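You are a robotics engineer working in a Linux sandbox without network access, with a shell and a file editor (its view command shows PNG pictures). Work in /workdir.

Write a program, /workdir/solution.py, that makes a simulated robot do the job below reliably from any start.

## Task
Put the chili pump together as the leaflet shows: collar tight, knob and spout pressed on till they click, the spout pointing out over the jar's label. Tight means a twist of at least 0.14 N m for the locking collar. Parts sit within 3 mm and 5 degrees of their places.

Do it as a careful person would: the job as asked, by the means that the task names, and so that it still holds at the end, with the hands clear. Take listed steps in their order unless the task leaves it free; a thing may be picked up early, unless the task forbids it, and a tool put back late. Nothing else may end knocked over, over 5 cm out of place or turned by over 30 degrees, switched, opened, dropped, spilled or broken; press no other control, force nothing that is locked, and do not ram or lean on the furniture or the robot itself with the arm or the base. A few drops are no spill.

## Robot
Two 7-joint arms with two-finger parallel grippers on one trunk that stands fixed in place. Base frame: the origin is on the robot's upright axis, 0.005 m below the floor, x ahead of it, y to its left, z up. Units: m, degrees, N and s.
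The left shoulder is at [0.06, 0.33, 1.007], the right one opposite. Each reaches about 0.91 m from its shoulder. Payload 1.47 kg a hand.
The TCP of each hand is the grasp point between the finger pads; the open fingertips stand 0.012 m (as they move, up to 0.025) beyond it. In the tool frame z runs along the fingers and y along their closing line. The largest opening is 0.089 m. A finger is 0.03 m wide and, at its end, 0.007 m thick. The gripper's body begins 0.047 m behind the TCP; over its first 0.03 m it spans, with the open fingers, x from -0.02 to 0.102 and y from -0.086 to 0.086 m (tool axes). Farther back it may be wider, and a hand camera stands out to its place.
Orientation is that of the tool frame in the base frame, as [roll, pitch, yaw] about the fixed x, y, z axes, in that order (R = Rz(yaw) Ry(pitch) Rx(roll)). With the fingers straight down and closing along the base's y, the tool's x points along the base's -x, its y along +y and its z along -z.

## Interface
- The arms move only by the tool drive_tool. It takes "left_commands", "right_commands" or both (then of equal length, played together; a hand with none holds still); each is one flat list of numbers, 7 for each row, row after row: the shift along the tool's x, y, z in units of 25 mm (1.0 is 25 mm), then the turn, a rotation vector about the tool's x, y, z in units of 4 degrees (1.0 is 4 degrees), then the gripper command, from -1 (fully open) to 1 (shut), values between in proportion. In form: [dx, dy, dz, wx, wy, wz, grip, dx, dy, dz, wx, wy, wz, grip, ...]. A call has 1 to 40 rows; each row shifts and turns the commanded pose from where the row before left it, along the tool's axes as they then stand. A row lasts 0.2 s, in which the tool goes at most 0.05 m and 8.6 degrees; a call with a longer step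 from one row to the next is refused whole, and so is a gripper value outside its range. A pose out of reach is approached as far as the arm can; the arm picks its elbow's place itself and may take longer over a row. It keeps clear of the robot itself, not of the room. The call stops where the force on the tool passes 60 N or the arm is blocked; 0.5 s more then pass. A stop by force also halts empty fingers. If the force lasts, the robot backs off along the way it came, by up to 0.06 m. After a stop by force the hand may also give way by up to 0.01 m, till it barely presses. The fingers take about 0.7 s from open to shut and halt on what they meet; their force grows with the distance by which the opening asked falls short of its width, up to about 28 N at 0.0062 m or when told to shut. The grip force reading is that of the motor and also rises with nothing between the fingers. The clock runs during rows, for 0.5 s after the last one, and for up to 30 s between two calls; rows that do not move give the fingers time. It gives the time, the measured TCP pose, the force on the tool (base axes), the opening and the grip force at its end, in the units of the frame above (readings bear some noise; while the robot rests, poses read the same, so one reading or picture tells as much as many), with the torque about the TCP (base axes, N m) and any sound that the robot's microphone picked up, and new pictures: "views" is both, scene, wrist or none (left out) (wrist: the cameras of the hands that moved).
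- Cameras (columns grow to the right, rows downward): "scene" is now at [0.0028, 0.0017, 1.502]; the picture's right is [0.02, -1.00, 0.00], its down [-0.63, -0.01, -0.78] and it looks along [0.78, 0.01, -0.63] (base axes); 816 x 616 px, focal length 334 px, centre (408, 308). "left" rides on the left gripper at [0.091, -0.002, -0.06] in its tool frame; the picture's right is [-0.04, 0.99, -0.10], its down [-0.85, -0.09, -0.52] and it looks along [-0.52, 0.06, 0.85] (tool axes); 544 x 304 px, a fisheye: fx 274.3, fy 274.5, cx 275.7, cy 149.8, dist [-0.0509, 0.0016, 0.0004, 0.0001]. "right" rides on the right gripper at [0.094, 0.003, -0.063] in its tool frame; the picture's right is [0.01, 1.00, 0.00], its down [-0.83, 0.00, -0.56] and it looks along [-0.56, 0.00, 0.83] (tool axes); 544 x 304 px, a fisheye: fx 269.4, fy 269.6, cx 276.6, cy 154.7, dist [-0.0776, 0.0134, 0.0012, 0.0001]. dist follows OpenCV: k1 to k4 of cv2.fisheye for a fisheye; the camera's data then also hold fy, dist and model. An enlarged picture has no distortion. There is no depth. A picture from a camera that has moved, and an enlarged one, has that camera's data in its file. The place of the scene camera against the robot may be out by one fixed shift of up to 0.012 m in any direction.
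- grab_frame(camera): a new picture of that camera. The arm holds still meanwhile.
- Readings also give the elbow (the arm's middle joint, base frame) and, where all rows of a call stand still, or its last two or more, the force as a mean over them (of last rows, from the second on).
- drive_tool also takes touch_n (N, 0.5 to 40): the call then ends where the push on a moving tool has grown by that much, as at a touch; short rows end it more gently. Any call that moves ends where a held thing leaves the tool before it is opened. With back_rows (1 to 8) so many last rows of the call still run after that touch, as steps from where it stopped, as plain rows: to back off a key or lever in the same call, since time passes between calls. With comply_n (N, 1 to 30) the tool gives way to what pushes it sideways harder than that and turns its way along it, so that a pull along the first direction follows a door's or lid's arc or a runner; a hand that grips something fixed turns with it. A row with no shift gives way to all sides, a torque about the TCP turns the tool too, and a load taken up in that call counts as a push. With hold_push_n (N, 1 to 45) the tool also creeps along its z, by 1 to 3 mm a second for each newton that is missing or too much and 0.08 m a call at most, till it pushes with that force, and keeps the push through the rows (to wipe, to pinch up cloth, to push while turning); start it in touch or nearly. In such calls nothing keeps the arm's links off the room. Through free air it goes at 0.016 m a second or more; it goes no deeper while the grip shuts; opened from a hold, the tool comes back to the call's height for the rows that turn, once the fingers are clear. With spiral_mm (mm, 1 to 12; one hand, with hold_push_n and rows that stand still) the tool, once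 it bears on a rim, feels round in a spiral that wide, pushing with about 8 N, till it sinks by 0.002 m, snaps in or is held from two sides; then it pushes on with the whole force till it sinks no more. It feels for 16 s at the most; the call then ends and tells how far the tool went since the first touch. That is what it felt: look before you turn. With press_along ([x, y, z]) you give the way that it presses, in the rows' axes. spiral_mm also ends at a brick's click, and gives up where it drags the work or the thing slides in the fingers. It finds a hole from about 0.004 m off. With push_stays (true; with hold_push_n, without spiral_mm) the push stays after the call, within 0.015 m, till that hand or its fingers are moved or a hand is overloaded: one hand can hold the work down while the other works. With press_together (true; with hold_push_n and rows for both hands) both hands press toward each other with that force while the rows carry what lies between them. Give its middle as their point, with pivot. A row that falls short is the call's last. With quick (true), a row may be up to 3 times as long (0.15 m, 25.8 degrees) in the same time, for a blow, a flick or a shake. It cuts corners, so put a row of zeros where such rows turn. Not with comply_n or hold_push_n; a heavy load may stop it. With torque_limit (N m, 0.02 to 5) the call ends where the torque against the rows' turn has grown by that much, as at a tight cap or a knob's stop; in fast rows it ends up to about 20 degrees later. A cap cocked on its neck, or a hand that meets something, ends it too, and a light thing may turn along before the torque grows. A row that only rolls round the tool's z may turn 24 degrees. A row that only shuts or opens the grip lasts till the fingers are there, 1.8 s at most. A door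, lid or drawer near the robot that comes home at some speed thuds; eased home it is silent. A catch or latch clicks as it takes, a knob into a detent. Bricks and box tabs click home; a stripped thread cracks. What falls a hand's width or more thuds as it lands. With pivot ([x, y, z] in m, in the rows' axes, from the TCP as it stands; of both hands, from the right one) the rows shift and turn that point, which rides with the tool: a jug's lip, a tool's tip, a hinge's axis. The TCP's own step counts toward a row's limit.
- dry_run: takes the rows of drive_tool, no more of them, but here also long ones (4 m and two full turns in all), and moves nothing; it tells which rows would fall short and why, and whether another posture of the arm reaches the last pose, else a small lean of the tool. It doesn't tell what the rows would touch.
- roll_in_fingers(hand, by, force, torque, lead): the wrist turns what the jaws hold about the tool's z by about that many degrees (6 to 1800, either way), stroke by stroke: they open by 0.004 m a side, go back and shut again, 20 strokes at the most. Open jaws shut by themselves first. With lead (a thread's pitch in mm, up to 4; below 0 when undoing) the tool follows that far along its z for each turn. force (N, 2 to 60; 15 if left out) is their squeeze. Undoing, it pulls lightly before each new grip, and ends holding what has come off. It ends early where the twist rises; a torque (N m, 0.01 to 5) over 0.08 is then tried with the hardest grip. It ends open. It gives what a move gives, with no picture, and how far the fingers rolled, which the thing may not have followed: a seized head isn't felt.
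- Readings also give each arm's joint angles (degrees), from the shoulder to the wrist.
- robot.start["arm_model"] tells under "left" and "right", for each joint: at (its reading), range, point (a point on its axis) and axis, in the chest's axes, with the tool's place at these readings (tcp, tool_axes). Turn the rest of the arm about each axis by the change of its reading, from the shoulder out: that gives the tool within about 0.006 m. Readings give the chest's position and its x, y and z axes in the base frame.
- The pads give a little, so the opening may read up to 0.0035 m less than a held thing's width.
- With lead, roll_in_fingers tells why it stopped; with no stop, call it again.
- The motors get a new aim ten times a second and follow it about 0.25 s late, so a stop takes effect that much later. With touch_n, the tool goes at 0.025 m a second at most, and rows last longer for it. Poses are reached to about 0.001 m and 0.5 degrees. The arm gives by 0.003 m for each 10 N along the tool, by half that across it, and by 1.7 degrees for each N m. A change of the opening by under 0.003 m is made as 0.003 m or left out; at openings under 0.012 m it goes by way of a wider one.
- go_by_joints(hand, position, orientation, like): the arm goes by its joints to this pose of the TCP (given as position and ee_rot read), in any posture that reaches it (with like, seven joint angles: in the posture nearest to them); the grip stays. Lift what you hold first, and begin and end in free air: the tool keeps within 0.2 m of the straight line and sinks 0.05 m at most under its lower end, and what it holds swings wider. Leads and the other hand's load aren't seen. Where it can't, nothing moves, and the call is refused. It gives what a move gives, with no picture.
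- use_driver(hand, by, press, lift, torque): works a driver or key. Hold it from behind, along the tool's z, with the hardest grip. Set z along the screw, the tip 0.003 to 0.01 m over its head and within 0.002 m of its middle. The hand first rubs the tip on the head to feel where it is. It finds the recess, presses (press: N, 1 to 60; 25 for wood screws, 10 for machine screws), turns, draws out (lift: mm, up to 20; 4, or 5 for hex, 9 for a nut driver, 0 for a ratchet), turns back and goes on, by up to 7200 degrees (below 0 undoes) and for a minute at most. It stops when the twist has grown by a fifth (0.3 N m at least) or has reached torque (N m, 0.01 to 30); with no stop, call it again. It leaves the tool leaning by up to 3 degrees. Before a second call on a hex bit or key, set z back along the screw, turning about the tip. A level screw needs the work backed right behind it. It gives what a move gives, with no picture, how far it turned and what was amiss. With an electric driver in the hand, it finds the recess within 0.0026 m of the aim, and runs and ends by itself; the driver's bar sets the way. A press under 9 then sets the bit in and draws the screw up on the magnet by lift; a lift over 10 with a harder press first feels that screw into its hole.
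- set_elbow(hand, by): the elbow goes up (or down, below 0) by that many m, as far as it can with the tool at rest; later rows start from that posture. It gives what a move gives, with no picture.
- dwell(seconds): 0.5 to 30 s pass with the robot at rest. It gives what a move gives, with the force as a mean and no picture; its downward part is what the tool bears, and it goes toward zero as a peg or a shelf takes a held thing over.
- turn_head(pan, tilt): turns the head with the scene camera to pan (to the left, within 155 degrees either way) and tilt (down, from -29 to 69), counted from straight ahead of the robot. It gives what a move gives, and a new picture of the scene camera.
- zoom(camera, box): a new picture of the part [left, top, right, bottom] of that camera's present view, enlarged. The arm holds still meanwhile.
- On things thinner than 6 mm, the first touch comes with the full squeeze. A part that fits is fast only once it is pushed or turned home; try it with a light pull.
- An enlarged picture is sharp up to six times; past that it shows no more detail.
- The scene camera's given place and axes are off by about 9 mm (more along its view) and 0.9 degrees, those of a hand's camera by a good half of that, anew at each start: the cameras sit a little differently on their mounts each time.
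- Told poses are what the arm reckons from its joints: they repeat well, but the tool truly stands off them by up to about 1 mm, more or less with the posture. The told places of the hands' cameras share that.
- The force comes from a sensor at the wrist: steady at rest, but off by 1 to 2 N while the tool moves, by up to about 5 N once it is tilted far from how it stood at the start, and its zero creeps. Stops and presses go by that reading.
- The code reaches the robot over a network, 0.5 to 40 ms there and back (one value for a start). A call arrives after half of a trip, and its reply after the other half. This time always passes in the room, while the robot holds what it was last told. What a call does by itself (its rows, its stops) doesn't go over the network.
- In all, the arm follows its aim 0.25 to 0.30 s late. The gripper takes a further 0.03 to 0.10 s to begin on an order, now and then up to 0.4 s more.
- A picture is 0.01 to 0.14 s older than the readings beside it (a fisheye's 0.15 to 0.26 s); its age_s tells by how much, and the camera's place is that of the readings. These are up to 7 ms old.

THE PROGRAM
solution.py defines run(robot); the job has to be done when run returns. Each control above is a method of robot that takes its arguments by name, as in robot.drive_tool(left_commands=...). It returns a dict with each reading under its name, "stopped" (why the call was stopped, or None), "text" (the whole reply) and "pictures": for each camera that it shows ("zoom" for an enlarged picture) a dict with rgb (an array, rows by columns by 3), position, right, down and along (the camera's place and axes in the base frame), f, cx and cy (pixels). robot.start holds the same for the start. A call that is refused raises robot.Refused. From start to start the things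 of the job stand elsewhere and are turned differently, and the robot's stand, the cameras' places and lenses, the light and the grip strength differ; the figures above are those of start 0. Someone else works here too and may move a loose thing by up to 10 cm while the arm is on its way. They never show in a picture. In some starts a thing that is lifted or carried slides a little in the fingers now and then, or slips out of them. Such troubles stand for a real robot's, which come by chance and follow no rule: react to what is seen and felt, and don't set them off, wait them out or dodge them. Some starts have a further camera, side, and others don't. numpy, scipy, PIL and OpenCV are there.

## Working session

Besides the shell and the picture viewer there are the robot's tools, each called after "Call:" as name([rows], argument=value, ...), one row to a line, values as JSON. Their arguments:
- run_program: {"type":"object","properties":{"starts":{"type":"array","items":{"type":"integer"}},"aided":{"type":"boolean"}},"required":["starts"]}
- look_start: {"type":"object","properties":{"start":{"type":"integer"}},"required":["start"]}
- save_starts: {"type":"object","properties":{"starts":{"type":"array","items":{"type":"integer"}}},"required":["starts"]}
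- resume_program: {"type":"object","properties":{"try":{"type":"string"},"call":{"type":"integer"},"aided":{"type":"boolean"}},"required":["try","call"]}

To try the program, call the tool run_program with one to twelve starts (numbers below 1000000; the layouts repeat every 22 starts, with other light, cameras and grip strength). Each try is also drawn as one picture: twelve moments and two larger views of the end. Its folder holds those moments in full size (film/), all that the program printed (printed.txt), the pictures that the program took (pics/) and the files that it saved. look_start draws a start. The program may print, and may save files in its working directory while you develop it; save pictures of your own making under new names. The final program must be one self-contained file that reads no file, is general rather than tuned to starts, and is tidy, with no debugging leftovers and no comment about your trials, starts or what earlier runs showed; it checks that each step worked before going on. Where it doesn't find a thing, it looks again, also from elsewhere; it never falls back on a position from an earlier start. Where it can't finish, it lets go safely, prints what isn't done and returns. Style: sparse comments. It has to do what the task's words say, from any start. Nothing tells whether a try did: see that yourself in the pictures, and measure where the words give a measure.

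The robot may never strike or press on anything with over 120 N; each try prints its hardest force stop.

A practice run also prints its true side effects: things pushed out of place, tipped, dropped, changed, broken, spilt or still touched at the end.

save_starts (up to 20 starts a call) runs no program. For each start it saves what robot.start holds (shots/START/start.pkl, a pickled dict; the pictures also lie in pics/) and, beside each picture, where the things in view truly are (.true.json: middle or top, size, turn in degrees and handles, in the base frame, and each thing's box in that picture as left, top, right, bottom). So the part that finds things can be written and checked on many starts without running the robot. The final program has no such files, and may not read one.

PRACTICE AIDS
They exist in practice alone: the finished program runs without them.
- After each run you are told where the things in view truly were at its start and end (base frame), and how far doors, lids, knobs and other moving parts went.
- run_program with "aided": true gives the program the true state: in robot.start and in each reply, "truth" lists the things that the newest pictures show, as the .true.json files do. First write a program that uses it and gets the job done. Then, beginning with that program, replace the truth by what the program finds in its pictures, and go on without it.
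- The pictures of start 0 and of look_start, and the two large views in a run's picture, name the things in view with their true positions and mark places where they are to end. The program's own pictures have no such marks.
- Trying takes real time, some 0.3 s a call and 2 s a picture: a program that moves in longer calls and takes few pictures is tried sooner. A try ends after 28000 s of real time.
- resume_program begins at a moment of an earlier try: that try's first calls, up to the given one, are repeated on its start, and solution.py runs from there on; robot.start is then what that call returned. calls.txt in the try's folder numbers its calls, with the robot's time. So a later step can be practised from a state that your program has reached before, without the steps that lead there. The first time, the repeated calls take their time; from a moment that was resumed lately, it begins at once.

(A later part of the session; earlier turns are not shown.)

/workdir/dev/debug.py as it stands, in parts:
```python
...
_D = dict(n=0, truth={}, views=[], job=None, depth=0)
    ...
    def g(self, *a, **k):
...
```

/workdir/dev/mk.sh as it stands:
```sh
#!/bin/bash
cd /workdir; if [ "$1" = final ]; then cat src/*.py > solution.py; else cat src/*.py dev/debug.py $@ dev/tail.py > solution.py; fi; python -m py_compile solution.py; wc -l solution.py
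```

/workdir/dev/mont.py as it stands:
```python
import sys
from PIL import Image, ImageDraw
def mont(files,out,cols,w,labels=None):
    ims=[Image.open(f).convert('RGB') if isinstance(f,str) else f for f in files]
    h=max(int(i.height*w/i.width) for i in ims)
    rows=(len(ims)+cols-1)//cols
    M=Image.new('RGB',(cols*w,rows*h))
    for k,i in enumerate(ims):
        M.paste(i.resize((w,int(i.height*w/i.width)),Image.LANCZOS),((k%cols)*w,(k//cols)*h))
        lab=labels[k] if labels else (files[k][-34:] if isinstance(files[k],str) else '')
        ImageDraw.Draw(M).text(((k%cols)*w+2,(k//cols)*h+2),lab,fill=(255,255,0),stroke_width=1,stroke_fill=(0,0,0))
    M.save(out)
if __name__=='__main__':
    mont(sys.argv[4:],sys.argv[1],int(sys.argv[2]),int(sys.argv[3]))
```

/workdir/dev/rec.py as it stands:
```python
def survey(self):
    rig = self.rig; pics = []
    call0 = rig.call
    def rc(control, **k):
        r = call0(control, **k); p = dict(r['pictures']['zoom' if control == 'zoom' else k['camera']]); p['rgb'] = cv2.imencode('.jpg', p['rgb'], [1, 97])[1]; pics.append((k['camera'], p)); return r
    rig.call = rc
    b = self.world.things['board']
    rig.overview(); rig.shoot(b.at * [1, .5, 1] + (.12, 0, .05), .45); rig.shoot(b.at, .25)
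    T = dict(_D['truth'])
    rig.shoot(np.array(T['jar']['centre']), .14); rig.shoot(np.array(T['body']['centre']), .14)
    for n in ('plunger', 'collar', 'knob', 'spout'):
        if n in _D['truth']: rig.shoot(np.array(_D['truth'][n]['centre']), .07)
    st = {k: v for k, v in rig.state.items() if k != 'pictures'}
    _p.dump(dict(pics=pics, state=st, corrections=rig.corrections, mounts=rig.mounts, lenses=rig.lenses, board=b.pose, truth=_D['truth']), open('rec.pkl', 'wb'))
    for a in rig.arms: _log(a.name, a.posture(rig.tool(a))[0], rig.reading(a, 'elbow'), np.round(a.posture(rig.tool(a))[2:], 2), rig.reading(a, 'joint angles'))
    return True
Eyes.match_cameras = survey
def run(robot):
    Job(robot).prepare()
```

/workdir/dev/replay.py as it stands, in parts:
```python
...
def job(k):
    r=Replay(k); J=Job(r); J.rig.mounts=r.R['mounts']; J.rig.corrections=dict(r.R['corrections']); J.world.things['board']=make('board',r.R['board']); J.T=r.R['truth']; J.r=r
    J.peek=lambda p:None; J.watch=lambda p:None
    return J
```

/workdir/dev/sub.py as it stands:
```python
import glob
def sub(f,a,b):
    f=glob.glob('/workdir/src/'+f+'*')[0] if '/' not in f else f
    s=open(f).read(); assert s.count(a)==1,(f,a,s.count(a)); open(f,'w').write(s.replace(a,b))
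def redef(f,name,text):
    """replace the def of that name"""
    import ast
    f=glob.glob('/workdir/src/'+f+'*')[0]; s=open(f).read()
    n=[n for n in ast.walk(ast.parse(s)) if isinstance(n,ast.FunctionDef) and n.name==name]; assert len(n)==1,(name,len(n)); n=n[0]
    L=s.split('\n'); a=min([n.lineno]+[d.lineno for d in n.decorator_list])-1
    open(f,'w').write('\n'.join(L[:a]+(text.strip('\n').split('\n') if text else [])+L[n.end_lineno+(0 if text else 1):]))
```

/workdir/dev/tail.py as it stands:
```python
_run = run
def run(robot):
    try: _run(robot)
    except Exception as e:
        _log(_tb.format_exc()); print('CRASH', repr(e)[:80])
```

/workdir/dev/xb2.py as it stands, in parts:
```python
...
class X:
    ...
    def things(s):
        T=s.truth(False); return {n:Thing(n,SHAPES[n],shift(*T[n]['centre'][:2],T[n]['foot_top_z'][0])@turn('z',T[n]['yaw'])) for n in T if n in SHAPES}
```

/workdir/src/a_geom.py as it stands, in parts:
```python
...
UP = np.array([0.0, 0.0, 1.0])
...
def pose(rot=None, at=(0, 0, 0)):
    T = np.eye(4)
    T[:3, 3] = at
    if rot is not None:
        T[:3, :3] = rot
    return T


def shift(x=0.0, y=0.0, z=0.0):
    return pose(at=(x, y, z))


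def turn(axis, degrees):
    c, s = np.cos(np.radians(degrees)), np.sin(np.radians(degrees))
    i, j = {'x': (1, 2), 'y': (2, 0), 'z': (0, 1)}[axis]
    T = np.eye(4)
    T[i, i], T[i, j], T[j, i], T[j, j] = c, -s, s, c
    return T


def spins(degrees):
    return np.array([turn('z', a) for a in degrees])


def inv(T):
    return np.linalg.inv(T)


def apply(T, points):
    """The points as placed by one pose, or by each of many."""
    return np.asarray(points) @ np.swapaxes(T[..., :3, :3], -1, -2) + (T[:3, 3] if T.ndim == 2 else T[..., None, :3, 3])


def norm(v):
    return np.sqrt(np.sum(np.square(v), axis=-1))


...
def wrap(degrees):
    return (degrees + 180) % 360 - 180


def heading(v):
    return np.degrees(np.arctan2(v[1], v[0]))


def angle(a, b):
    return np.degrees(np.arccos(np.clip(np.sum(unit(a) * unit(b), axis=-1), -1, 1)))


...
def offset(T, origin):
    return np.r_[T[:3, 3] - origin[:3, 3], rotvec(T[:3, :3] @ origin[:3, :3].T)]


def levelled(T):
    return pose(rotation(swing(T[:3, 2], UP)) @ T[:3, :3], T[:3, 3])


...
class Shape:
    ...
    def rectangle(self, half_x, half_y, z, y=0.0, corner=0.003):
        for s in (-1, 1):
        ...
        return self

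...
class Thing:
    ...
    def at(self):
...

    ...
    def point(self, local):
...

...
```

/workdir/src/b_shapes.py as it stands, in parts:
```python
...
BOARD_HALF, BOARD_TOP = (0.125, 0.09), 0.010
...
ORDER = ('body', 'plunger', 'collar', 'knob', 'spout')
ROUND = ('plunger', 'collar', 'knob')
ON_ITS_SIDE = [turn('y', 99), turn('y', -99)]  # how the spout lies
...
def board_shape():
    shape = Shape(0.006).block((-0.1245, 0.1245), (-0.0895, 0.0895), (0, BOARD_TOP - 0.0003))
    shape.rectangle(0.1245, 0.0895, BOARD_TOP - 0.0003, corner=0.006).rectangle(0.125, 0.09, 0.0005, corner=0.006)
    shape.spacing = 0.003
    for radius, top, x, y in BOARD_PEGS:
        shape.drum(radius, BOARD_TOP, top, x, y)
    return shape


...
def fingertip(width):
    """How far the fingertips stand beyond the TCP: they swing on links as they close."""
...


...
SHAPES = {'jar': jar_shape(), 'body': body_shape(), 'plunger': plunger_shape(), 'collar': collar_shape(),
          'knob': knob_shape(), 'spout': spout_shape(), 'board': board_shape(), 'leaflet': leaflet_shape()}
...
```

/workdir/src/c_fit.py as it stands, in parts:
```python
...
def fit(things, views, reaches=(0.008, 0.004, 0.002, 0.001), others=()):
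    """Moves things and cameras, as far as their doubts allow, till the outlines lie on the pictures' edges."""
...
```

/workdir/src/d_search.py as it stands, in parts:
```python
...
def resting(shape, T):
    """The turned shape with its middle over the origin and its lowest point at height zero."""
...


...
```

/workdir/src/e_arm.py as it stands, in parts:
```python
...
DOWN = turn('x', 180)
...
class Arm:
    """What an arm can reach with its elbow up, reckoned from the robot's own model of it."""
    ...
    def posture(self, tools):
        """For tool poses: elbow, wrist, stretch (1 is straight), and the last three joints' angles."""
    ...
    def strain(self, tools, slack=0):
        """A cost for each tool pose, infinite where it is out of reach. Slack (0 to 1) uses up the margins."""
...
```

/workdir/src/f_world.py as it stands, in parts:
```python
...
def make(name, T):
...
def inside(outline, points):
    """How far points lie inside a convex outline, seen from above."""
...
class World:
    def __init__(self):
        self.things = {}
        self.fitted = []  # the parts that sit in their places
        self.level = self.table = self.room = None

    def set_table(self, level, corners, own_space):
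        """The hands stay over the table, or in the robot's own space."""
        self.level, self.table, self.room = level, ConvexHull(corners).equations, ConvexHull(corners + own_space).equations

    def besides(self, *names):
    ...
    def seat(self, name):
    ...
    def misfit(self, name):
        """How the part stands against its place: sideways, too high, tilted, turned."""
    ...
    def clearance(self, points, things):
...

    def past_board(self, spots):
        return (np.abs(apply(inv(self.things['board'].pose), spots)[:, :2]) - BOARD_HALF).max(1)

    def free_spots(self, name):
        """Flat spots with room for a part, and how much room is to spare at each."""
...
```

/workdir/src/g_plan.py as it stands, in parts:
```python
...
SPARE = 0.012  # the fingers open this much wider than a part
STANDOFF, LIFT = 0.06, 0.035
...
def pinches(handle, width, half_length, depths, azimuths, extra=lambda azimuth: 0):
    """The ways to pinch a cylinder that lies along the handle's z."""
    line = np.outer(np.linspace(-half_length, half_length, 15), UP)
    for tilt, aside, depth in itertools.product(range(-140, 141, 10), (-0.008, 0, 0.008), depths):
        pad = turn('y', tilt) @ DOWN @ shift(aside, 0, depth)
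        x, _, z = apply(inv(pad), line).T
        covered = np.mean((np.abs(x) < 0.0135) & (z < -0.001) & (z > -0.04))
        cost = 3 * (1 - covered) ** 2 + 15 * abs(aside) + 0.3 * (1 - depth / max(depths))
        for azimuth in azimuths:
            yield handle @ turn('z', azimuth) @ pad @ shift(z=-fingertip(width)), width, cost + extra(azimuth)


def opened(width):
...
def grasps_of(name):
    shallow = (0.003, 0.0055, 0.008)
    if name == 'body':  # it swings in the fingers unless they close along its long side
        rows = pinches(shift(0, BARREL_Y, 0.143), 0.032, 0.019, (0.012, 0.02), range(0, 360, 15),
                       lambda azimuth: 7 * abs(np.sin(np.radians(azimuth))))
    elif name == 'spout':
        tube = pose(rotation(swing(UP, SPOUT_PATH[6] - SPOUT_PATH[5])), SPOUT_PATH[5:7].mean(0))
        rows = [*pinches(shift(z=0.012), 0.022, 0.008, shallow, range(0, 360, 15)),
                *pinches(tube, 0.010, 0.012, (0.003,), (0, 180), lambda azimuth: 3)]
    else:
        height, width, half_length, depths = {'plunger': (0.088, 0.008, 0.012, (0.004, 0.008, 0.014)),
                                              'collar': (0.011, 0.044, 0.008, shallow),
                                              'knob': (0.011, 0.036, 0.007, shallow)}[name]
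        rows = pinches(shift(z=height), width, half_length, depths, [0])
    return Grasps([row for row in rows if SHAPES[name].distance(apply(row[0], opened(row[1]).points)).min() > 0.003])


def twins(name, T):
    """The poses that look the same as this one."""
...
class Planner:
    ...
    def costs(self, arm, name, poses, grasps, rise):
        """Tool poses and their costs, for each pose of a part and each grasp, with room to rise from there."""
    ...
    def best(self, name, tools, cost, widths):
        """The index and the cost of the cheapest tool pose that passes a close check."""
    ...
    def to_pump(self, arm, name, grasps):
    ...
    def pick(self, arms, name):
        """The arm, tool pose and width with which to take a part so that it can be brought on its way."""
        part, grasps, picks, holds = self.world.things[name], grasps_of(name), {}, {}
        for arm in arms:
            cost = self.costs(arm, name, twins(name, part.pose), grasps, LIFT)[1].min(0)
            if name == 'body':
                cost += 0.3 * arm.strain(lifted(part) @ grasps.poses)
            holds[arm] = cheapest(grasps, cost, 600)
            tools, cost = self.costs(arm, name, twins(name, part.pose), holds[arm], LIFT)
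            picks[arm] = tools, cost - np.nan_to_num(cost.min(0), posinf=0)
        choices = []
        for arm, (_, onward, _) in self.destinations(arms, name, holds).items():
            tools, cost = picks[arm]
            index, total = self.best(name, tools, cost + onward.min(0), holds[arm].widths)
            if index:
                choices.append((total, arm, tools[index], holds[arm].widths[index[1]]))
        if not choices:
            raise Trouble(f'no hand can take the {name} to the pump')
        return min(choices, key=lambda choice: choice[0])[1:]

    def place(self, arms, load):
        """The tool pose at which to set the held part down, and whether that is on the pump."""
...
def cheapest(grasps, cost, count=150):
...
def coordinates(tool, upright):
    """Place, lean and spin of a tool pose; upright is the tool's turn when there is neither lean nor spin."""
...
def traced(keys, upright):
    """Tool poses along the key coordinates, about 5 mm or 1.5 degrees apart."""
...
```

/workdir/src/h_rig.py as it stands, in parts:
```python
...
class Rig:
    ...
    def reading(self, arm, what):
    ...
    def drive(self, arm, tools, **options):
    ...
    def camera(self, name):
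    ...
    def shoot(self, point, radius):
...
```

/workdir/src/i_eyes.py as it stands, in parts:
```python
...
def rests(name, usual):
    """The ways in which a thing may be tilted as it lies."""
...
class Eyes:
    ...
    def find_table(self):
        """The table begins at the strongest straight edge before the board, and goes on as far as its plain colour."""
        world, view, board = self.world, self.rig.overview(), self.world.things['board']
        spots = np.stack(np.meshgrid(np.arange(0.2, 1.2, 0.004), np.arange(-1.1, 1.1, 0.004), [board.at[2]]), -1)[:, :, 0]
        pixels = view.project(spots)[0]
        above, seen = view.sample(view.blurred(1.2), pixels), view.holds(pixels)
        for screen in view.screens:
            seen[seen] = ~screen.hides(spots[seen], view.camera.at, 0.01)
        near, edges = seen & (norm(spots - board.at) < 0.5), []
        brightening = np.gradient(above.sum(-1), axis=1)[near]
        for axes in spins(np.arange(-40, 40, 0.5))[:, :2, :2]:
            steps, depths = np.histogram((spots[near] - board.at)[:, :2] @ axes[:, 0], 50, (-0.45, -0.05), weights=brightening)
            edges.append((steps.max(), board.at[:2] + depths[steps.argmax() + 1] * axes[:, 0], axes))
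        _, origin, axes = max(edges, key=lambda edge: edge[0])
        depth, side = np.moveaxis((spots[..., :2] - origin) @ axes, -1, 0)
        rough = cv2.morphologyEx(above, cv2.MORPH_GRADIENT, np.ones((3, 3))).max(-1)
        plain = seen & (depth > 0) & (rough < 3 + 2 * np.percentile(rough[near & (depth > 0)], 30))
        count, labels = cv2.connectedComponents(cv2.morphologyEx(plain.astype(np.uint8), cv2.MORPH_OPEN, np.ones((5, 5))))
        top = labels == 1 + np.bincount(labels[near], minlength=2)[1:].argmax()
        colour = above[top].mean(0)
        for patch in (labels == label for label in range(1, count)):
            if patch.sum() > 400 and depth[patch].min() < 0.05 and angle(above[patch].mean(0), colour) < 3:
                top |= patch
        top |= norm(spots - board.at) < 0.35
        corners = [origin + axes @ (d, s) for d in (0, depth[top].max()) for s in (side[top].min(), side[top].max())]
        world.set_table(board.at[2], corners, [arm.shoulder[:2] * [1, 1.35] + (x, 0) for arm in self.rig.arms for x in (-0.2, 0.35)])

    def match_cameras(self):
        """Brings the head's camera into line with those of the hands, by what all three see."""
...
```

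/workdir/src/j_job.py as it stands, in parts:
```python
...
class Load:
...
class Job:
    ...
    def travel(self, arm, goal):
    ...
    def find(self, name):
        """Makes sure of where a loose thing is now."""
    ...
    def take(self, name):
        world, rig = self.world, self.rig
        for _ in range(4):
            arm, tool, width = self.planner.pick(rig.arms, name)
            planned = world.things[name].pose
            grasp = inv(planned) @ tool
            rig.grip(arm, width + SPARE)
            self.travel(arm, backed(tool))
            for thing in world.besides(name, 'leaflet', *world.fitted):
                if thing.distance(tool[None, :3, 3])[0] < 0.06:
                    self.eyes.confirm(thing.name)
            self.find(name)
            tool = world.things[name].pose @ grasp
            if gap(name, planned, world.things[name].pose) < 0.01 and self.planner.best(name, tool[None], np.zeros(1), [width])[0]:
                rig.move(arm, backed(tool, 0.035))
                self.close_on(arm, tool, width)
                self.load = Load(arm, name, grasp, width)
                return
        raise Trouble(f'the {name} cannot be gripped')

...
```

View /workdir/view/a.png

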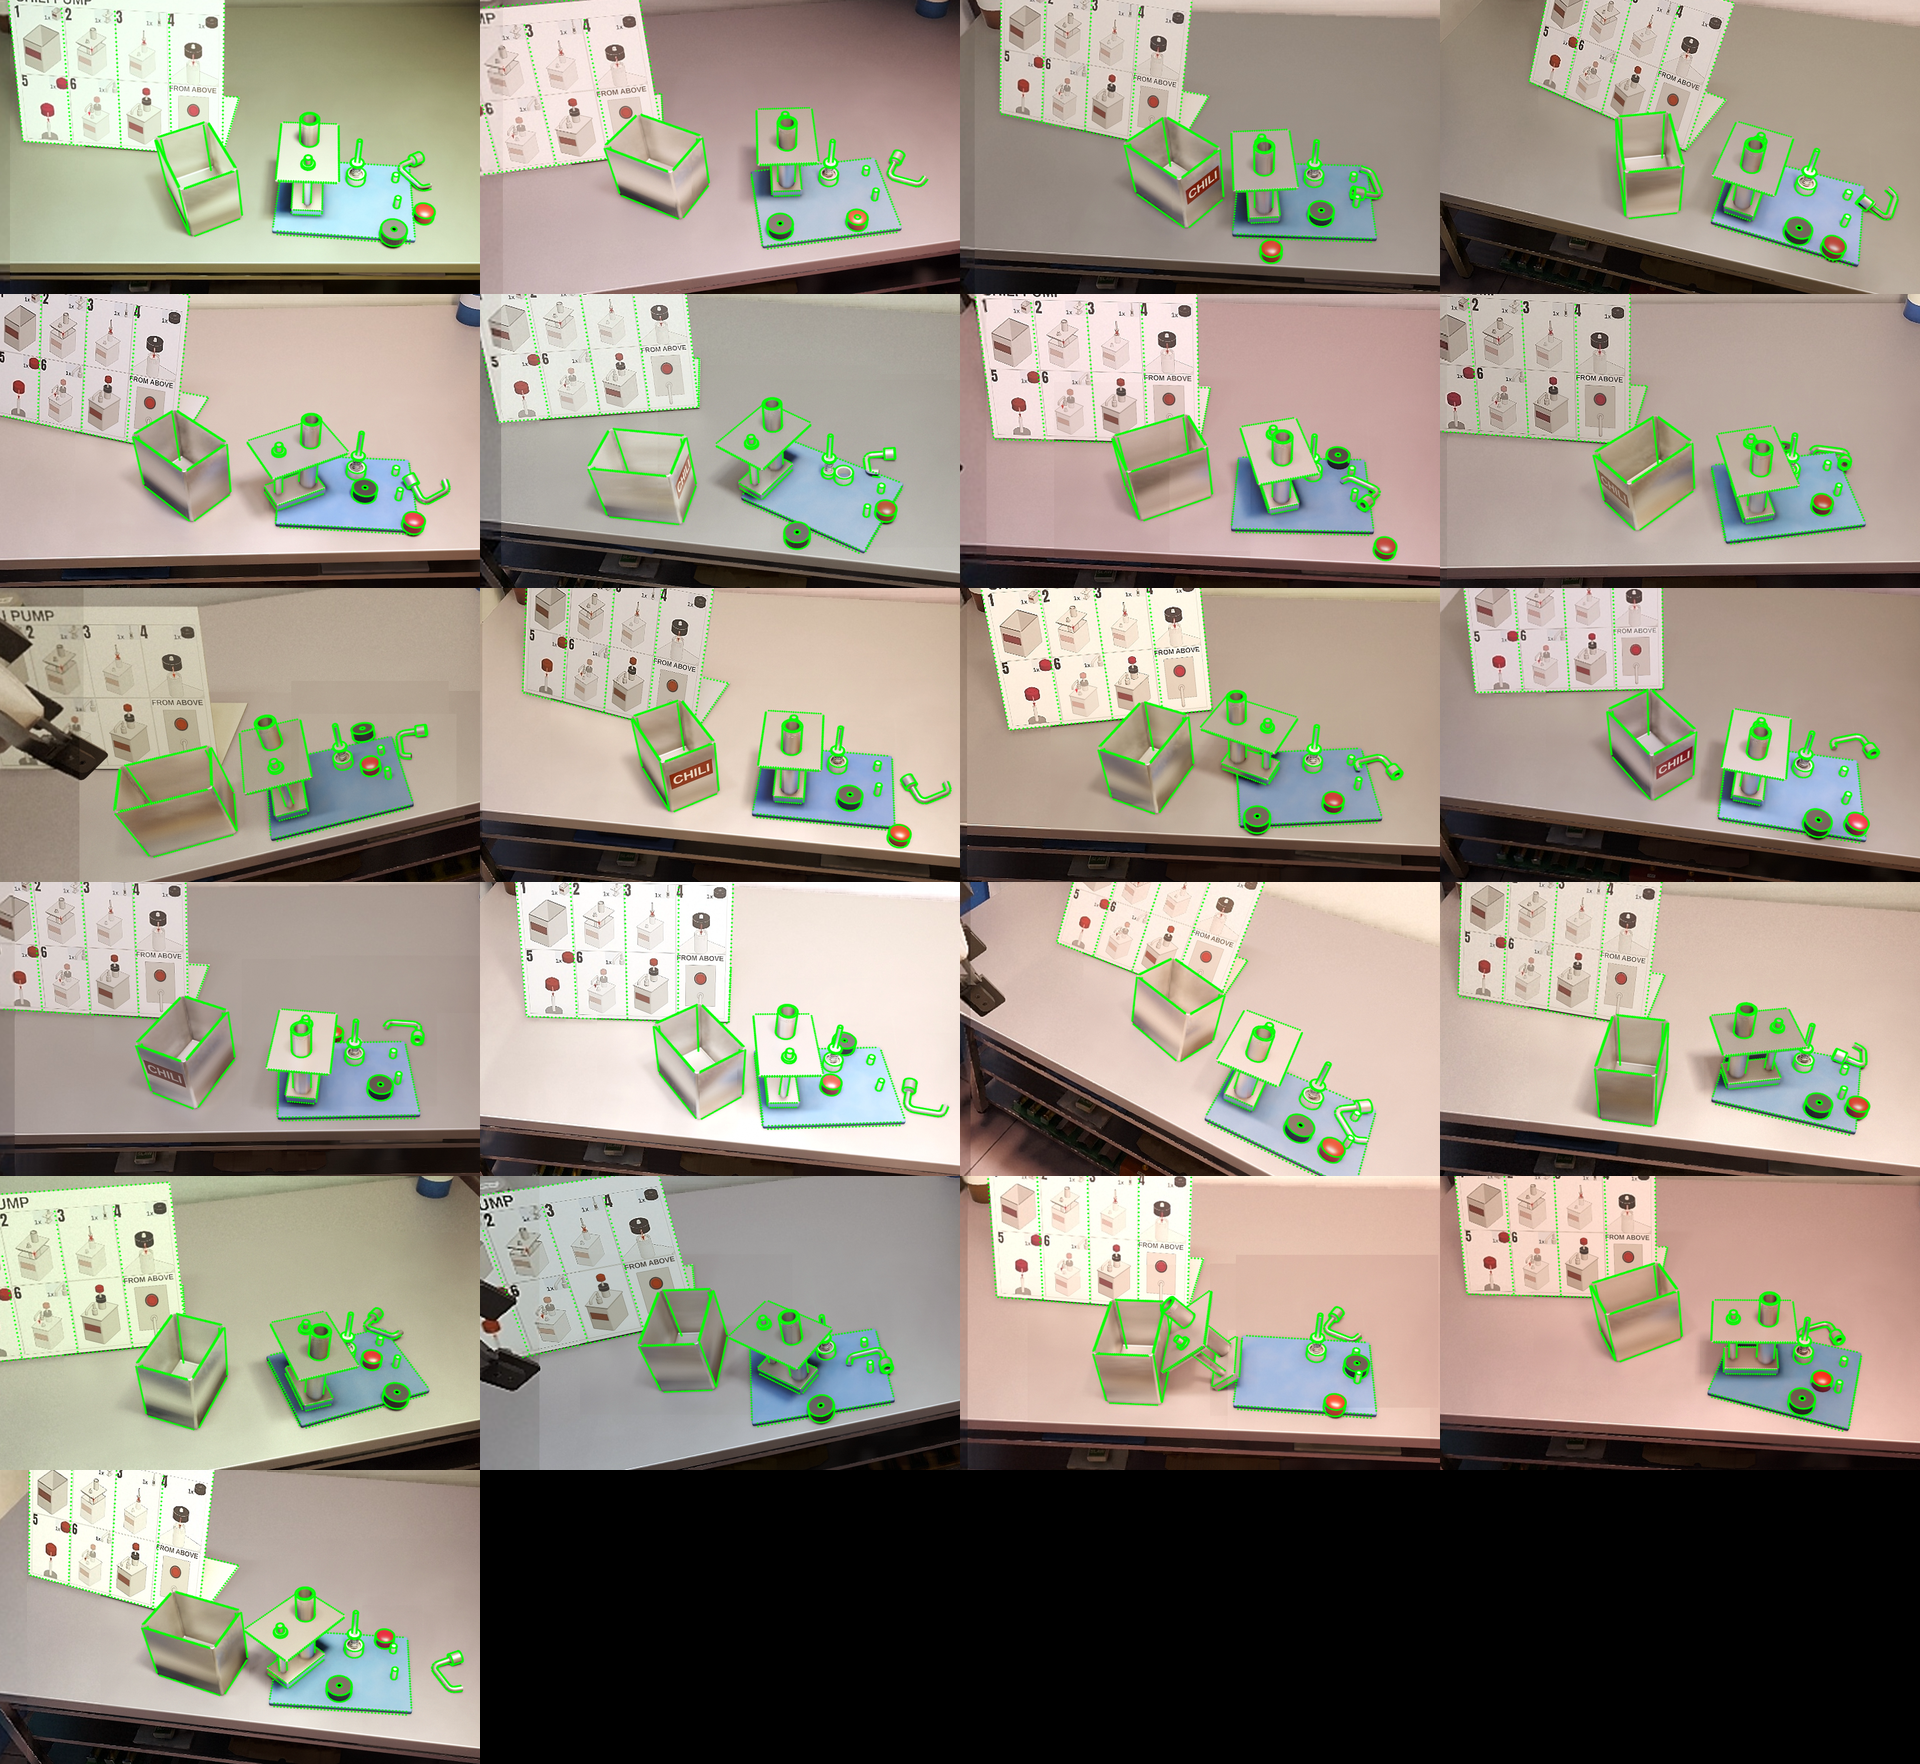

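```bash
cd /workdir/dev; cat > t5.py <<'E'
from replay import *
res={'left':[],'right':[]}; bz=[]
for k in [k for k in range(22) if k not in(20,18)]:
    J=job(k); J.eyes.match_cameras(); w=pickle.load(open(f'../rec/w{k}.pkl','rb')); th=[]
    for n in ('jar','body','collar','knob'):
        if J.T[n]['tilt']>1: continue
        t=make(n,levelled(w['things'][n])); t.pose[:3,3]=[*J.T[n]['centre'][:2],J.T[n]['foot_top_z'][0]]; t.doubt=(.0001,)*3+(.01,.01,1); th.append(t)
    b=make('board',w['things']['board']); b.doubt=(.005,)*3+(.01,.01,1)
    V=J.rig.shoot(th[0].middle,.13); V2=J.rig.shoot(th[1].middle,.13); V3=J.rig.shoot(b.at,.17)
    for u in (V2,V3):
      for a,c in zip(V,u): c.camera=a.camera
    V[0].camera.doubt=(.01,)*3+(1,)*3
    for v in V[1:]: v.camera.doubt=(.0001,)*3+(1,)*3
    p0=[v.camera.pose for v in V]
    fit(th+[b],V+V2+V3,(.006,.004,.002,.001,.0007))
    for v,p in list(zip(V,p0))[1:]: res[v.camera.name].append(np.degrees(offset(inv(p)@v.camera.pose,np.eye(4))[3:]))
    bz.append((b.at[2]-th[0].at[2])*1000)
for n,r in res.items(): print(n,np.mean(r,0),np.std(r,0))
print(np.round(bz,1))
c=np.array([offset(job(k).rig.corrections[h],np.eye(4)) for k in range(20) for h in('left','right')])*[1e3,1e3,1e3,57.3,57.3,57.3]; print(c.mean(0),c.std(0))
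E
export OMP_NUM_THREADS=1 OPENBLAS_NUM_THREADS=1; python t5.py
```

```text
left [ 0.0698  0.0166 -0.0083] [0.1447 0.063  0.1101]
right [0.065  0.052  0.0204] [0.1889 0.0841 0.0969]
[-0.8 -1.5 -0.6 -0.8 -1.3 -2.  -0.6 -0.1 -1.7 -1.  -1.3 -1.4 -0.9 -0.2 -1.4 -1.1 -0.1 -0.7 -1.4 -0.7]
[ 0.0642  0.1845  1.293  -0.0887 -0.0147  0.0349] [3.1903 2.8224 5.1131 0.3274 0.3618 0.2631]
```

```bash
cd /workdir; cat > /tmp/e.py <<'E'
import sys; sys.path.insert(0,'/workdir/dev')
from sub import *
sub('f','''        self.level = self.table = self.room = None
''','''        self.table = self.room = None

    @property
    def level(self):
        return self.things['board'].at[2]
''')
redef('f','set_table','''
    def set_table(self, corners, own_space):
        """The hands stay over the table, or in the robot's own space."""
        self.table, self.room = ConvexHull(corners).equations, ConvexHull(corners + own_space).equations
''')
sub('i',"world.set_table(board.at[2], corners,","world.set_table(corners,")
sub('b',"shape.rectangle(0.1245, 0.0895, BOARD_TOP - 0.0003, corner=0.006).rectangle(0.125, 0.09, 0.0005, corner=0.006)","shape.rectangle(0.1245, 0.0895, BOARD_TOP - 0.001, corner=0.006).rectangle(0.1245, 0.0895, 0, corner=0.006)")
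E
python /tmp/e.py; cd dev; cat > t2.py <<'E'
from lib import *
import time
def loadworld(f):
    w=pickle.load(open(f,'rb')); W=World(); W.things={n:make(n,T) for n,T in w['things'].items()}; W.table,W.room,W.fitted=w['table'],w['room'],list(w['fitted']); W.w=w; return W
def world(s):
    W=loadworld(f'../rec/w{s}.pkl'); T=pickle.load(open(f'../rec/{s}.pkl','rb'))['truth']; T['board']=T['jar']
    for n,t in W.things.items():
        if n in T: t.pose=shift(z=T[n]['foot_top_z'][0]-t.point(t.shape.points)[:,2].min())@t.pose
    return W
def getarms(s): d=pickle.load(open(f'/workdir/shots/{s%22}/start.pkl','rb')); return [Arm(h,d) for h in ('left','right')]
def pz(T): return f"{angle(T[:3,2],-UP):.0f}@{heading(T[:3,2]):.0f}"
def one(s):
    arms=getarms(s); W=world(s); P=Planner(W); out=f'{s:2}'
    for n in ORDER:
        t0=time.time(); out+=f' |{n[:2]}'
        try:
          for k in range(4):
            arm,tool,w=P.pick(arms,n); L=Load(arm,n,inv(W.things[n].pose)@tool,w); t2,on=P.place(arms,L)
            out+=f" {arm.name[0]}{'T' if w==.01 else ''} {pz(tool)}>{pz(t2)}"; W.things[n].pose=t2@inv(L.grasp)
            if on: break
          if n=='spout': out+=f' yaw{W.misfit(n)[3]:.0f} {time.time()-t0:.0f}s'
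        except Trouble as e: out+=' FAIL '+str(e)[:12]
        W.things[n].pose=W.seat(n); W.fitted.append(n)
    return out
if __name__=='__main__':
  for n in ORDER: grasps_of(n)
  import multiprocessing as mp
  with mp.Pool(2) as P:
    for o in P.imap(one,[int(a) for a in sys.argv[1:]] or [k for k in range(22) if os.path.exists(f'../rec/w{k}.pkl')]): print(o,flush=True)
E
sed -i '1i import os; os.environ["OMP_NUM_THREADS"]=os.environ["OPENBLAS_NUM_THREADS"]="1"' lib.py; python t2.py
```

```text
 0 |bo l 20@-92>20@116 |pl l 20@-30>20@-18 |co l 10@0>10@-18 |kn r 30@90>30@41 |sp FAIL no hand can 
 1 |bo l 20@-86>20@-26 |pl l 20@-30>20@-11 |co l 0@-18>0@141 |kn r 60@-76>30@120 r 40@-60>50@4 |sp FAIL no hand can 
 2 |bo l 10@-84>10@-41 |pl l 20@-30>20@-10 |co l 10@-15>10@-10 |kn l 0@9>0@-172 |sp FAIL no hand can 
 3 |bo r 10@67>10@100 |pl r 10@-30>10@25 |co r 0@-159>0@-145 |kn r 0@-18>0@-145 |sp FAIL no hand can 
 4 |bo l 40@26>40@-43 |pl r 30@-30>30@32 |co r 30@-30>30@32 |kn r 30@60>30@32 |sp FAIL no hand can 
 5 |bo l 10@23>10@140 |pl l 20@-30>20@-8 |co l 0@138>0@15 |kn l 20@-75>20@-8 |sp FAIL no hand can 
 6 |bo l 0@1>0@132 |pl l 20@-30>20@-18 |co l 30@-15>30@-48 |kn l 10@-45>10@-17 |sp FAIL no hand can 
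 7 |bo l 10@-74>10@-136 |pl r 20@60>20@46 |co r 10@31>30@15 |kn l 20@-60>20@-15 |sp FAIL no hand can 
 8 |bo l 0@27>0@-120 |pl l 0@-142>0@-120 |co l 6@17>20@47 |kn l 0@-10>0@-120 |sp FAIL no hand can 
 9 |bo l 30@-95>30@-60 |pl r 30@60>30@29 |co l 20@-30>20@-15 |kn l 20@-15>20@-15 |sp FAIL no hand can 
10 |bo l 20@-26>20@66 |pl l 30@-30>30@21 |co l 10@-0>10@-24 |kn l 20@-15>20@-9 |sp FAIL no hand can 
11 |bo r 0@23>0@-144 |pl r 10@45>10@36 |co r 0@-95>0@-144 |kn r 0@-73>0@-144 |sp FAIL no hand can 
12 |bo l 0@0>0@148 |pl l 20@-30>20@-12 |co l 10@-30>10@-12 |kn r 28@-15>30@48 |sp FAIL no hand can 
13 |bo r 0@-5>0@-97 |pl r 10@15>10@36 |co r 0@-151>0@-97 |kn r 0@-13>0@-97 |sp FAIL no hand can 
14 |bo l 20@-96>20@-28 |pl l 20@-30>20@-13 |co l 20@15>20@-13 |kn l 20@-15>20@-13 |sp FAIL no hand can 
15 |bo r 21@10>20@82 |pl r 10@0>10@38 |co r 10@-60>10@38 |kn r 10@60>10@38 |sp FAIL no hand can 
16 |bo l 20@-72>20@-110 |pl r 20@-15>20@41 |co r 20@75>20@41 |kn r 20@60>20@41 |sp FAIL no hand can 
17 |bo l 0@-33>0@174 |pl l 0@-165>0@174 |co l 0@122>0@174 |kn l 10@-15>10@1 |sp FAIL no hand can 
18 |bo r 31@59>70@-95 r 50@100>50@87 |pl l 30@-30>30@-48 |co r 30@-30>30@42 |kn l 10@-15>10@-17 |sp FAIL no hand can 
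19 |bo l 10@-2>10@100 l 10@-80>10@28 |pl l 20@-45>20@-18 |co l 10@-45>10@-18 |kn l 10@-90>10@-18 |sp FAIL no hand can 
21 |bo l 10@47>10@-21 |pl l 10@-30>10@-21 |co l 0@-42>0@110 |kn l 30@-0>30@-52 |sp FAIL no hand can 
```

```bash
cd /workdir/dev; cat > /tmp/d.py <<'E'
from t2 import *
s=11; arms=getarms(s); W=world(s); P=Planner(W)
for n in ORDER[:4]: W.things[n].pose=W.seat(n); W.fitted.append(n)
G=grasps_of('spout'); T=W.things['spout'].pose; print(T, W.level)
def desc(g): 
    tip=g@shift(z=fingertip(.022)); return (round(angle(g[:3,2],-UP)),round(heading(g[:3,1]))%180,*(apply(inv(tip),(0,0,.012))[[0,2]]*1000).round(1).tolist())
for arm in arms:
    a=P.costs(arm,'spout',T[None],G,LIFT)[1].min(0); b=P.to_pump(arm,'spout',G)[1].min(0)
    print(np.isfinite(a).sum(),np.isfinite(b).sum(),np.isfinite(a+b).sum())
    print(sorted({desc(g) for g in G.poses[np.isfinite(a)&(G.widths>.02)]})[:8]); print(sorted({desc(g) for g in G.poses[np.isfinite(b)&(G.widths>.02)] if abs(g[1,1])>.9})[-8:])
    print(np.sort(a+b)[:5])
E
python - < /tmp/d.py
```

```text
[[ 0.1479  0.1095  0.9829  0.6378]
 [ 0.0447 -0.9936  0.1039 -0.4231]
 [ 0.988   0.0286 -0.1518  0.7402]
 [ 0.      0.      0.      1.    ]] 0.7344345031921853
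0 1168 0
[]
[(70, 105, -8.0, -8.0), (70, 105, -8.0, -5.5), (70, 105, -8.0, -3.0), (70, 105, 0.0, -5.5), (70, 105, 0.0, -3.0), (70, 105, 8.0, -8.0), (70, 105, 8.0, -5.5), (70, 105, 8.0, -3.0)]
[inf inf inf inf inf]
0 379 0
[]
[(50, 105, -8.0, -8.0), (50, 105, 8.0, -8.0), (60, 75, -8.0, -3.0), (60, 75, 8.0, -3.0), (60, 90, -8.0, -3.0), (60, 90, 8.0, -3.0), (60, 105, -8.0, -3.0), (60, 105, 8.0, -3.0)]
[inf inf inf inf inf]
```

```bash
cd /workdir; cat > /tmp/e.py <<'E'
import sys; sys.path.insert(0,'/workdir/dev')
from sub import *
sub('f','''    def past_board(self''','''    def rest_on_table(self, name):
        """A part that lies on the table or the board tells their height better than a look from afar."""
        part, board = self.things[name], self.things['board']
        points = part.point(part.shape.points)
        high = (points[:, 2] - self.level - BOARD_TOP * (self.past_board(points) < -0.004)).min()
        if abs(high) < 0.007:
            board.pose = shift(z=high) @ board.pose

    def past_board(self''')
sub('g','''        part, grasps, picks, holds = self.world.things[name], grasps_of(name), {}, {}
''','''        self.world.rest_on_table(name)
        part, grasps, picks, holds = self.world.things[name], grasps_of(name), {}, {}
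''')
sub('j','''            self.find(name)
            tool = world.things[name].pose @ grasp
''','''            self.find(name)
            world.rest_on_table(name)
            tool = world.things[name].pose @ grasp
''')
sub('/workdir/dev/t2.py',"        if n in T: t.pose","        if 0: t.pose")
E
python /tmp/e.py; cd dev; python - < /tmp/d.py | tail -8; python t2.py | sed 's/|bo.*|sp//'
```

```text
0 1167 0
[]
[(70, 105, -8.0, -8.0), (70, 105, -8.0, -5.5), (70, 105, -8.0, -3.0), (70, 105, 0.0, -5.5), (70, 105, 0.0, -3.0), (70, 105, 8.0, -8.0), (70, 105, 8.0, -5.5), (70, 105, 8.0, -3.0)]
[inf inf inf inf inf]
78 386 0
[(80, 75, 8.0, -3.0), (80, 90, -8.0, -3.0), (80, 90, 0.0, -8.0), (80, 90, 0.0, -5.5), (80, 90, 0.0, -3.0), (80, 90, 8.0, -8.0), (80, 90, 8.0, -5.5), (80, 90, 8.0, -3.0)]
[(50, 105, -8.0, -8.0), (50, 105, 8.0, -8.0), (60, 75, -8.0, -3.0), (60, 75, 8.0, -3.0), (60, 90, -8.0, -3.0), (60, 90, 8.0, -3.0), (60, 105, -8.0, -3.0), (60, 105, 8.0, -3.0)]
[inf inf inf inf inf]
 0  FAIL there is no 
 1  FAIL no hand can 
 2  FAIL no hand can 
 3  FAIL no hand can 
 4  FAIL no hand can 
 5  FAIL no hand can 
 6  FAIL no hand can 
 7  FAIL no hand can 
 8  l 29@-89>70@122 yaw-75 0s
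 9  FAIL no hand can 
10  FAIL no hand can 
11  FAIL no hand can 
12  FAIL no hand can 
13  FAIL no hand can 
14  FAIL no hand can 
15  FAIL no hand can 
16  FAIL no hand can 
17  FAIL no hand can 
18  FAIL no hand can 
19  FAIL no hand can 
21  FAIL no hand can 
```

```bash
cd /workdir/dev; cat >> /tmp/d.py <<'E'
spots,room=W.free_spots('spout'); print(len(spots))
T=shift(.62,-.5,W.level)@resting(SHAPES['spout'],turn('z',180)@ON_ITS_SIDE[0]); print(T)
for g,w in zip(G.poses,G.widths):
    if w>.02 and g[1,1]>.99 and (T@g)[2,2]<-.3 and desc(g)[3]==-3 and desc(g)[0]<80:
        tl=T@g@shift(z=fingertip(w) - fingertip(w + SPARE)); c=W.clearance(apply(tl,opened(w).corners),[]); print(desc(g),g[2,0].round(1),c.min().round(4),opened(w).corners[c.argmin()],arms[1].strain(tl),np.round(arms[1].posture(tl)[2:],2))
E
python - < /tmp/d.py | tail -n +13
```

```text
1427
[[ 0.1564 -0.     -0.9877  0.6502]
 [-0.     -1.      0.     -0.5299]
 [-0.9877  0.     -0.1564  0.7457]
 [ 0.      0.      0.      1.    ]]
(30, 90, -8.0, -3.0) -0.5 -0.0008 [-0.06   0.052 -0.078] inf [   0.64  146.97   51.96 -168.78]
(40, 90, -0.0, -3.0) -0.6 -0.0023 [-0.015  -0.024   0.0244] inf [   0.66  143.34   36.92 -163.06]
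(40, 90, -8.0, -3.0) -0.6 0.0046 [-0.015  -0.024   0.0244] inf [   0.67  142.9    35.91 -162.2 ]
(50, 90, 8.0, -3.0) -0.8 -0.0072 [-0.015  -0.024   0.0244] inf [   0.69  133.73   22.93 -154.4 ]
(50, 90, 0.0, -3.0) -0.8 -0.0012 [-0.015  -0.024   0.0244] inf [   0.7   132.42   22.03 -153.32]
(50, 90, -8.0, -3.0) -0.8 0.0049 [-0.015  -0.024   0.0244] inf [   0.7   130.98   21.14 -152.25]
(60, 90, 8.0, -3.0) -0.9 -0.0047 [-0.015  -0.024   0.0244] inf [   0.74   91.53   12.11 -148.72]
(60, 90, -0.0, -3.0) -0.9 0.0003 [-0.015  -0.024   0.0244] inf [   0.75   86.17   11.96 -148.22]
(60, 90, -8.0, -3.0) -0.9 0.0054 [-0.015  -0.024   0.0244] inf [   0.76   80.79   11.9  -147.57]
(70, 90, 8.0, -3.0) -0.9 -0.0017 [-0.015  -0.024   0.0244] inf [   0.76   35.7    13.01 -118.64]
(70, 90, -0.0, -3.0) -0.9 0.0022 [-0.015  -0.024   0.0244] inf [   0.76   35.24   12.81 -112.27]
(70, 90, -8.0, -3.0) -0.9 0.0061 [-0.015  -0.024   0.0244] inf [   0.75   35.25   12.55 -105.42]
```

```bash
cd /workdir; cat > /tmp/e.py <<'E'
import sys; sys.path.insert(0,'/workdir/dev')
from sub import *
redef('g','stopovers','''
    def stopovers(self, arms, name):
        """Poses on the table from which some hand can take the part to the pump, with what that costs."""
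        spots, room = self.world.free_spots(name)
        shape, grasps, part = SHAPES[name], grasps_of(name), self.world.things[name]
        distances = np.array([norm((spots - arm.shoulder)[:, :2]) for arm in arms])
        crowding = 3 * np.maximum(0.045 - room, 0) + np.maximum(0.12 - inside(self.world.table, spots), 0)
        wishes = (distances.max(0), distances.max(0) + 2 * crowding, (distances.max(0) + 2 * distances[0]) / 3,
                  (distances.max(0) + 2 * distances[1]) / 3, norm(spots - part.at) / 2)
        chosen = {np.argmin(wish + crowding) for wish in wishes if len(spots)}
        at_pump = {arm: self.to_pump(arm, name, grasps)[1].min(0) for arm in arms}
        stops = []
        for tilt in rests(name, True) + [turn('y', 90)] * (name in ROUND and bool(part.pose[2, 2] < 0.5)):
            lying = resting(shape, tilt)
            blocked = [apply(twins(name, lying) @ grasp, opened(width).corners)[..., 2].min(1).max() < 0.001
                       for grasp, width in zip(grasps.poses, grasps.widths)]
            holds = {arm: cheapest(grasps, np.where(blocked, np.inf, cost)) for arm, cost in at_pump.items()}
            for k, spin in itertools.product(chosen, spins(range(0, 360, 360 if name in ROUND and tilt[2, 2] == 1 else 15))):
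                poses = twins(name, shift(*spots[k]) @ spin @ lying)
                onward = min(self.costs(arm, name, poses, held, LIFT)[1].min() for arm, held in holds.items())
                rolls = name in ROUND and tilt[2, 2] < 0.5
                stops += [(T, onward + 1.5 + 3 * rolls) for T in poses if np.isfinite(onward)]
        return stops
''')
E
python /tmp/e.py; cd dev; python t2.py | sed 's/|bo.*|sp//'
```

```text
 0  FAIL there is no 
 1  r 3@-5>1@-150 l 29@30>70@-56 yaw-30 8s
 2  FAIL no hand can 
 3  r 6@66>1@-165 l 29@15>70@-80 yaw0 12s
 4  r 22@81>15@35 l 29@-60>70@-58 yaw-15 6s
 5  r 3@-14>1@30 r 29@-150>70@96 yaw-75 7s
 6  FAIL no hand can 
 7  FAIL no hand can 
 8  l 29@-89>70@122 yaw-75 0s
 9  r 9@25>9@15 l 29@15>70@-60 yaw0 6s
10  FAIL no hand can 
11  FAIL no hand can 
12  FAIL no hand can 
13  r 16@78>15@110 l 29@15>70@-68 yaw-15 12s
14  r 2@72>1@-120 l 29@60>70@-44 yaw-15 5s
15  FAIL no hand can 
16  FAIL no hand can 
17  FAIL no hand can 
18  r 21@24>17@90 l 29@30>70@-93 yaw0 8s
19  FAIL no hand can 
21  r 1@56>1@75 l 29@-105>70@-52 yaw-30 8s
```

```bash
cd /workdir; cat > /tmp/e.py <<'E'
import sys; sys.path.insert(0,'/workdir/dev')
from sub import *
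sub('g',"(-0.008, 0, 0.008), depths)","(-0.008, -0.004, 0, 0.004, 0.008), depths)")
sub('g',"pinches(shift(z=0.012), 0.022, 0.008, shallow, range(0, 360, 15)),","pinches(shift(z=0.012), 0.022, 0.008, (0.001, *shallow), np.add.outer((0, 180), (-30, -15, 0, 15, 30, 90)).ravel()),")
sub('g',"(0.012, 0.02), range(0, 360, 15),","(0.012, 0.02), range(0, 360, 20),")
E
python /tmp/e.py; cd dev; cat > /tmp/d.py <<'E'
from t2 import *
G=grasps_of('spout')
for s in (11,12,16,19):
  arms=getarms(s); W=world(s); P=Planner(W)
  for n in ORDER[:4]: W.things[n].pose=W.seat(n); W.fitted.append(n)
  W.rest_on_table('spout'); T=W.things['spout'].pose
  st=P.stopovers(arms,'spout'); print(s,len(st),sorted(round(c,1) for _,c in st)[:5])
  for arm in arms:
    tl,a=P.costs(arm,'spout',T[None],G,LIFT); b=P.to_pump(arm,'spout',G)[1].min(0)
    print(np.isfinite(a).sum(),np.isfinite(b).sum(),np.isfinite(a+b).sum(),P.best('spout',tl,a,G.widths))
    H=cheapest(G,a[0],600); c=P.costs(arm,'spout',np.array([t for t,_ in st]),H,LIFT)[1]; print(np.isfinite(c).sum(), np.isfinite(c.min(0)).sum())
E
python - < /tmp/d.py
```

```text
11 14 [np.float64(5.7), np.float64(5.7), np.float64(5.7), np.float64(5.7), np.float64(5.7)]
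0 1259 0 (None, inf)
0 0
152 325 0 ((np.int64(0), np.int64(1100)), np.float64(0.028841327788549188))
0 0
12 63 [np.float64(4.3), np.float64(4.3), np.float64(4.3), np.float64(4.4), np.float64(4.4)]
0 1006 0 (None, inf)
0 0
85 575 0 ((np.int64(0), np.int64(1136)), np.float64(0.20148833309477254))
0 0
16 31 [np.float64(4.7), np.float64(4.7), np.float64(4.7), np.float64(4.7), np.float64(4.7)]
0 255 0 (None, inf)
0 0
14 842 2 ((np.int64(0), np.int64(3099)), np.float64(1.9544966915591486))
51 6
19 92 [np.float64(4.5), np.float64(4.5), np.float64(4.5), np.float64(4.5), np.float64(4.5)]
0 1126 0 (None, inf)
0 0
110 612 0 ((np.int64(0), np.int64(1137)), np.float64(0.20169875053913566))
181 81
```

```bash
cd /workdir; cat > dev/x1.py <<'E'
def run(robot):
    J = Job(robot); _D['job'] = J; rig = J.rig; arm = rig.arms[0]
    def P(lean, h, roll=0, z=0.88):
        return shift(0.62, 0.42, z) @ turn('z', 9 + h) @ turn('y', -lean) @ DOWN @ turn('z', roll)
    def go(T, tag):
        a, b = coordinates(rig.tool(arm), DOWN), coordinates(T, DOWN); b[6] = a[6] + wrap(b[6] - a[6])
        tl = traced(np.array([a, b]), DOWN); rig.drive(arm, [*tl[::3], tl[-1]])
        with open('x.txt', 'a') as f: print(tag, (offset(rig.tool(arm), T) * [1e3, 1e3, 1e3, 57, 57, 57]).round(0).__abs__().max(), rig.reading(arm, 'joint angles').round(0), np.round(arm.posture(T)[2:], 0), (rig.reading(arm, 'elbow') - arm.posture(T)[0]).round(2), file=f)
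    J.travel(arm, P(0, 0, 0, 1.0))
    for h in (0, -15, -30, -45, -60):
        go(P(0, h), 'up'); go(P(50, h), (50, h)); go(P(70, h), (70, h))
    for h in (-40, -20, 0, 20, 40, 60): go(P(70, h), ('circle', h))
    go(P(0, 0), 'up'); go(P(70, 0), 'out')
    for h in (-20, -40, -60, -80): go(P(70, h), ('circle', h))
    go(P(0, 0), 'up')
    with open('x.txt', 'a') as f: print(robot.start['arm_model']['left']['range'], file=f)
E
dev/mk.sh dev/x1.py
```

```text
1922 solution.py
```

Call:
run_program(starts=[11], aided=true)

```text
start 11: the program ran to its end; ended at 105 s after 30 calls; force stops 0; side effects: none; picture: runs/021_start11/film.png
truly, at the start (base frame, m): pump jar middle [0.625, 0.007, 0.797], turned -54.0 degrees; pump body middle [0.573, -0.175, 0.825], turned 75.0 degrees; pump plunger middle [0.602, -0.278, 0.794], turned 100.0 degrees; locking collar middle [0.476, -0.275, 0.754], turned -22.0 degrees; plunger knob middle [0.473, -0.342, 0.756], turned 34.0 degrees; pump spout middle [0.664, -0.391, 0.743], turned 15.0 degrees; pump parts board middle [0.561, -0.249, 0.752], turned -101.0 degrees
truly, at the end (base frame, m): pump jar middle [0.625, 0.007, 0.797], turned -54.0 degrees; pump body middle [0.573, -0.175, 0.825], turned 75.0 degrees; pump plunger middle [0.602, -0.278, 0.794], turned 100.0 degrees; locking collar middle [0.476, -0.275, 0.754], turned -22.0 degrees; plunger knob middle [0.473, -0.342, 0.756], turned 34.0 degrees; pump spout middle [0.664, -0.391, 0.743], turned 15.0 degrees; pump parts board middle [0.561, -0.249, 0.752], turned -101.0 degrees; pump leaflet middle [0.939, 0.191, 0.867], turned -89.0 degrees
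```

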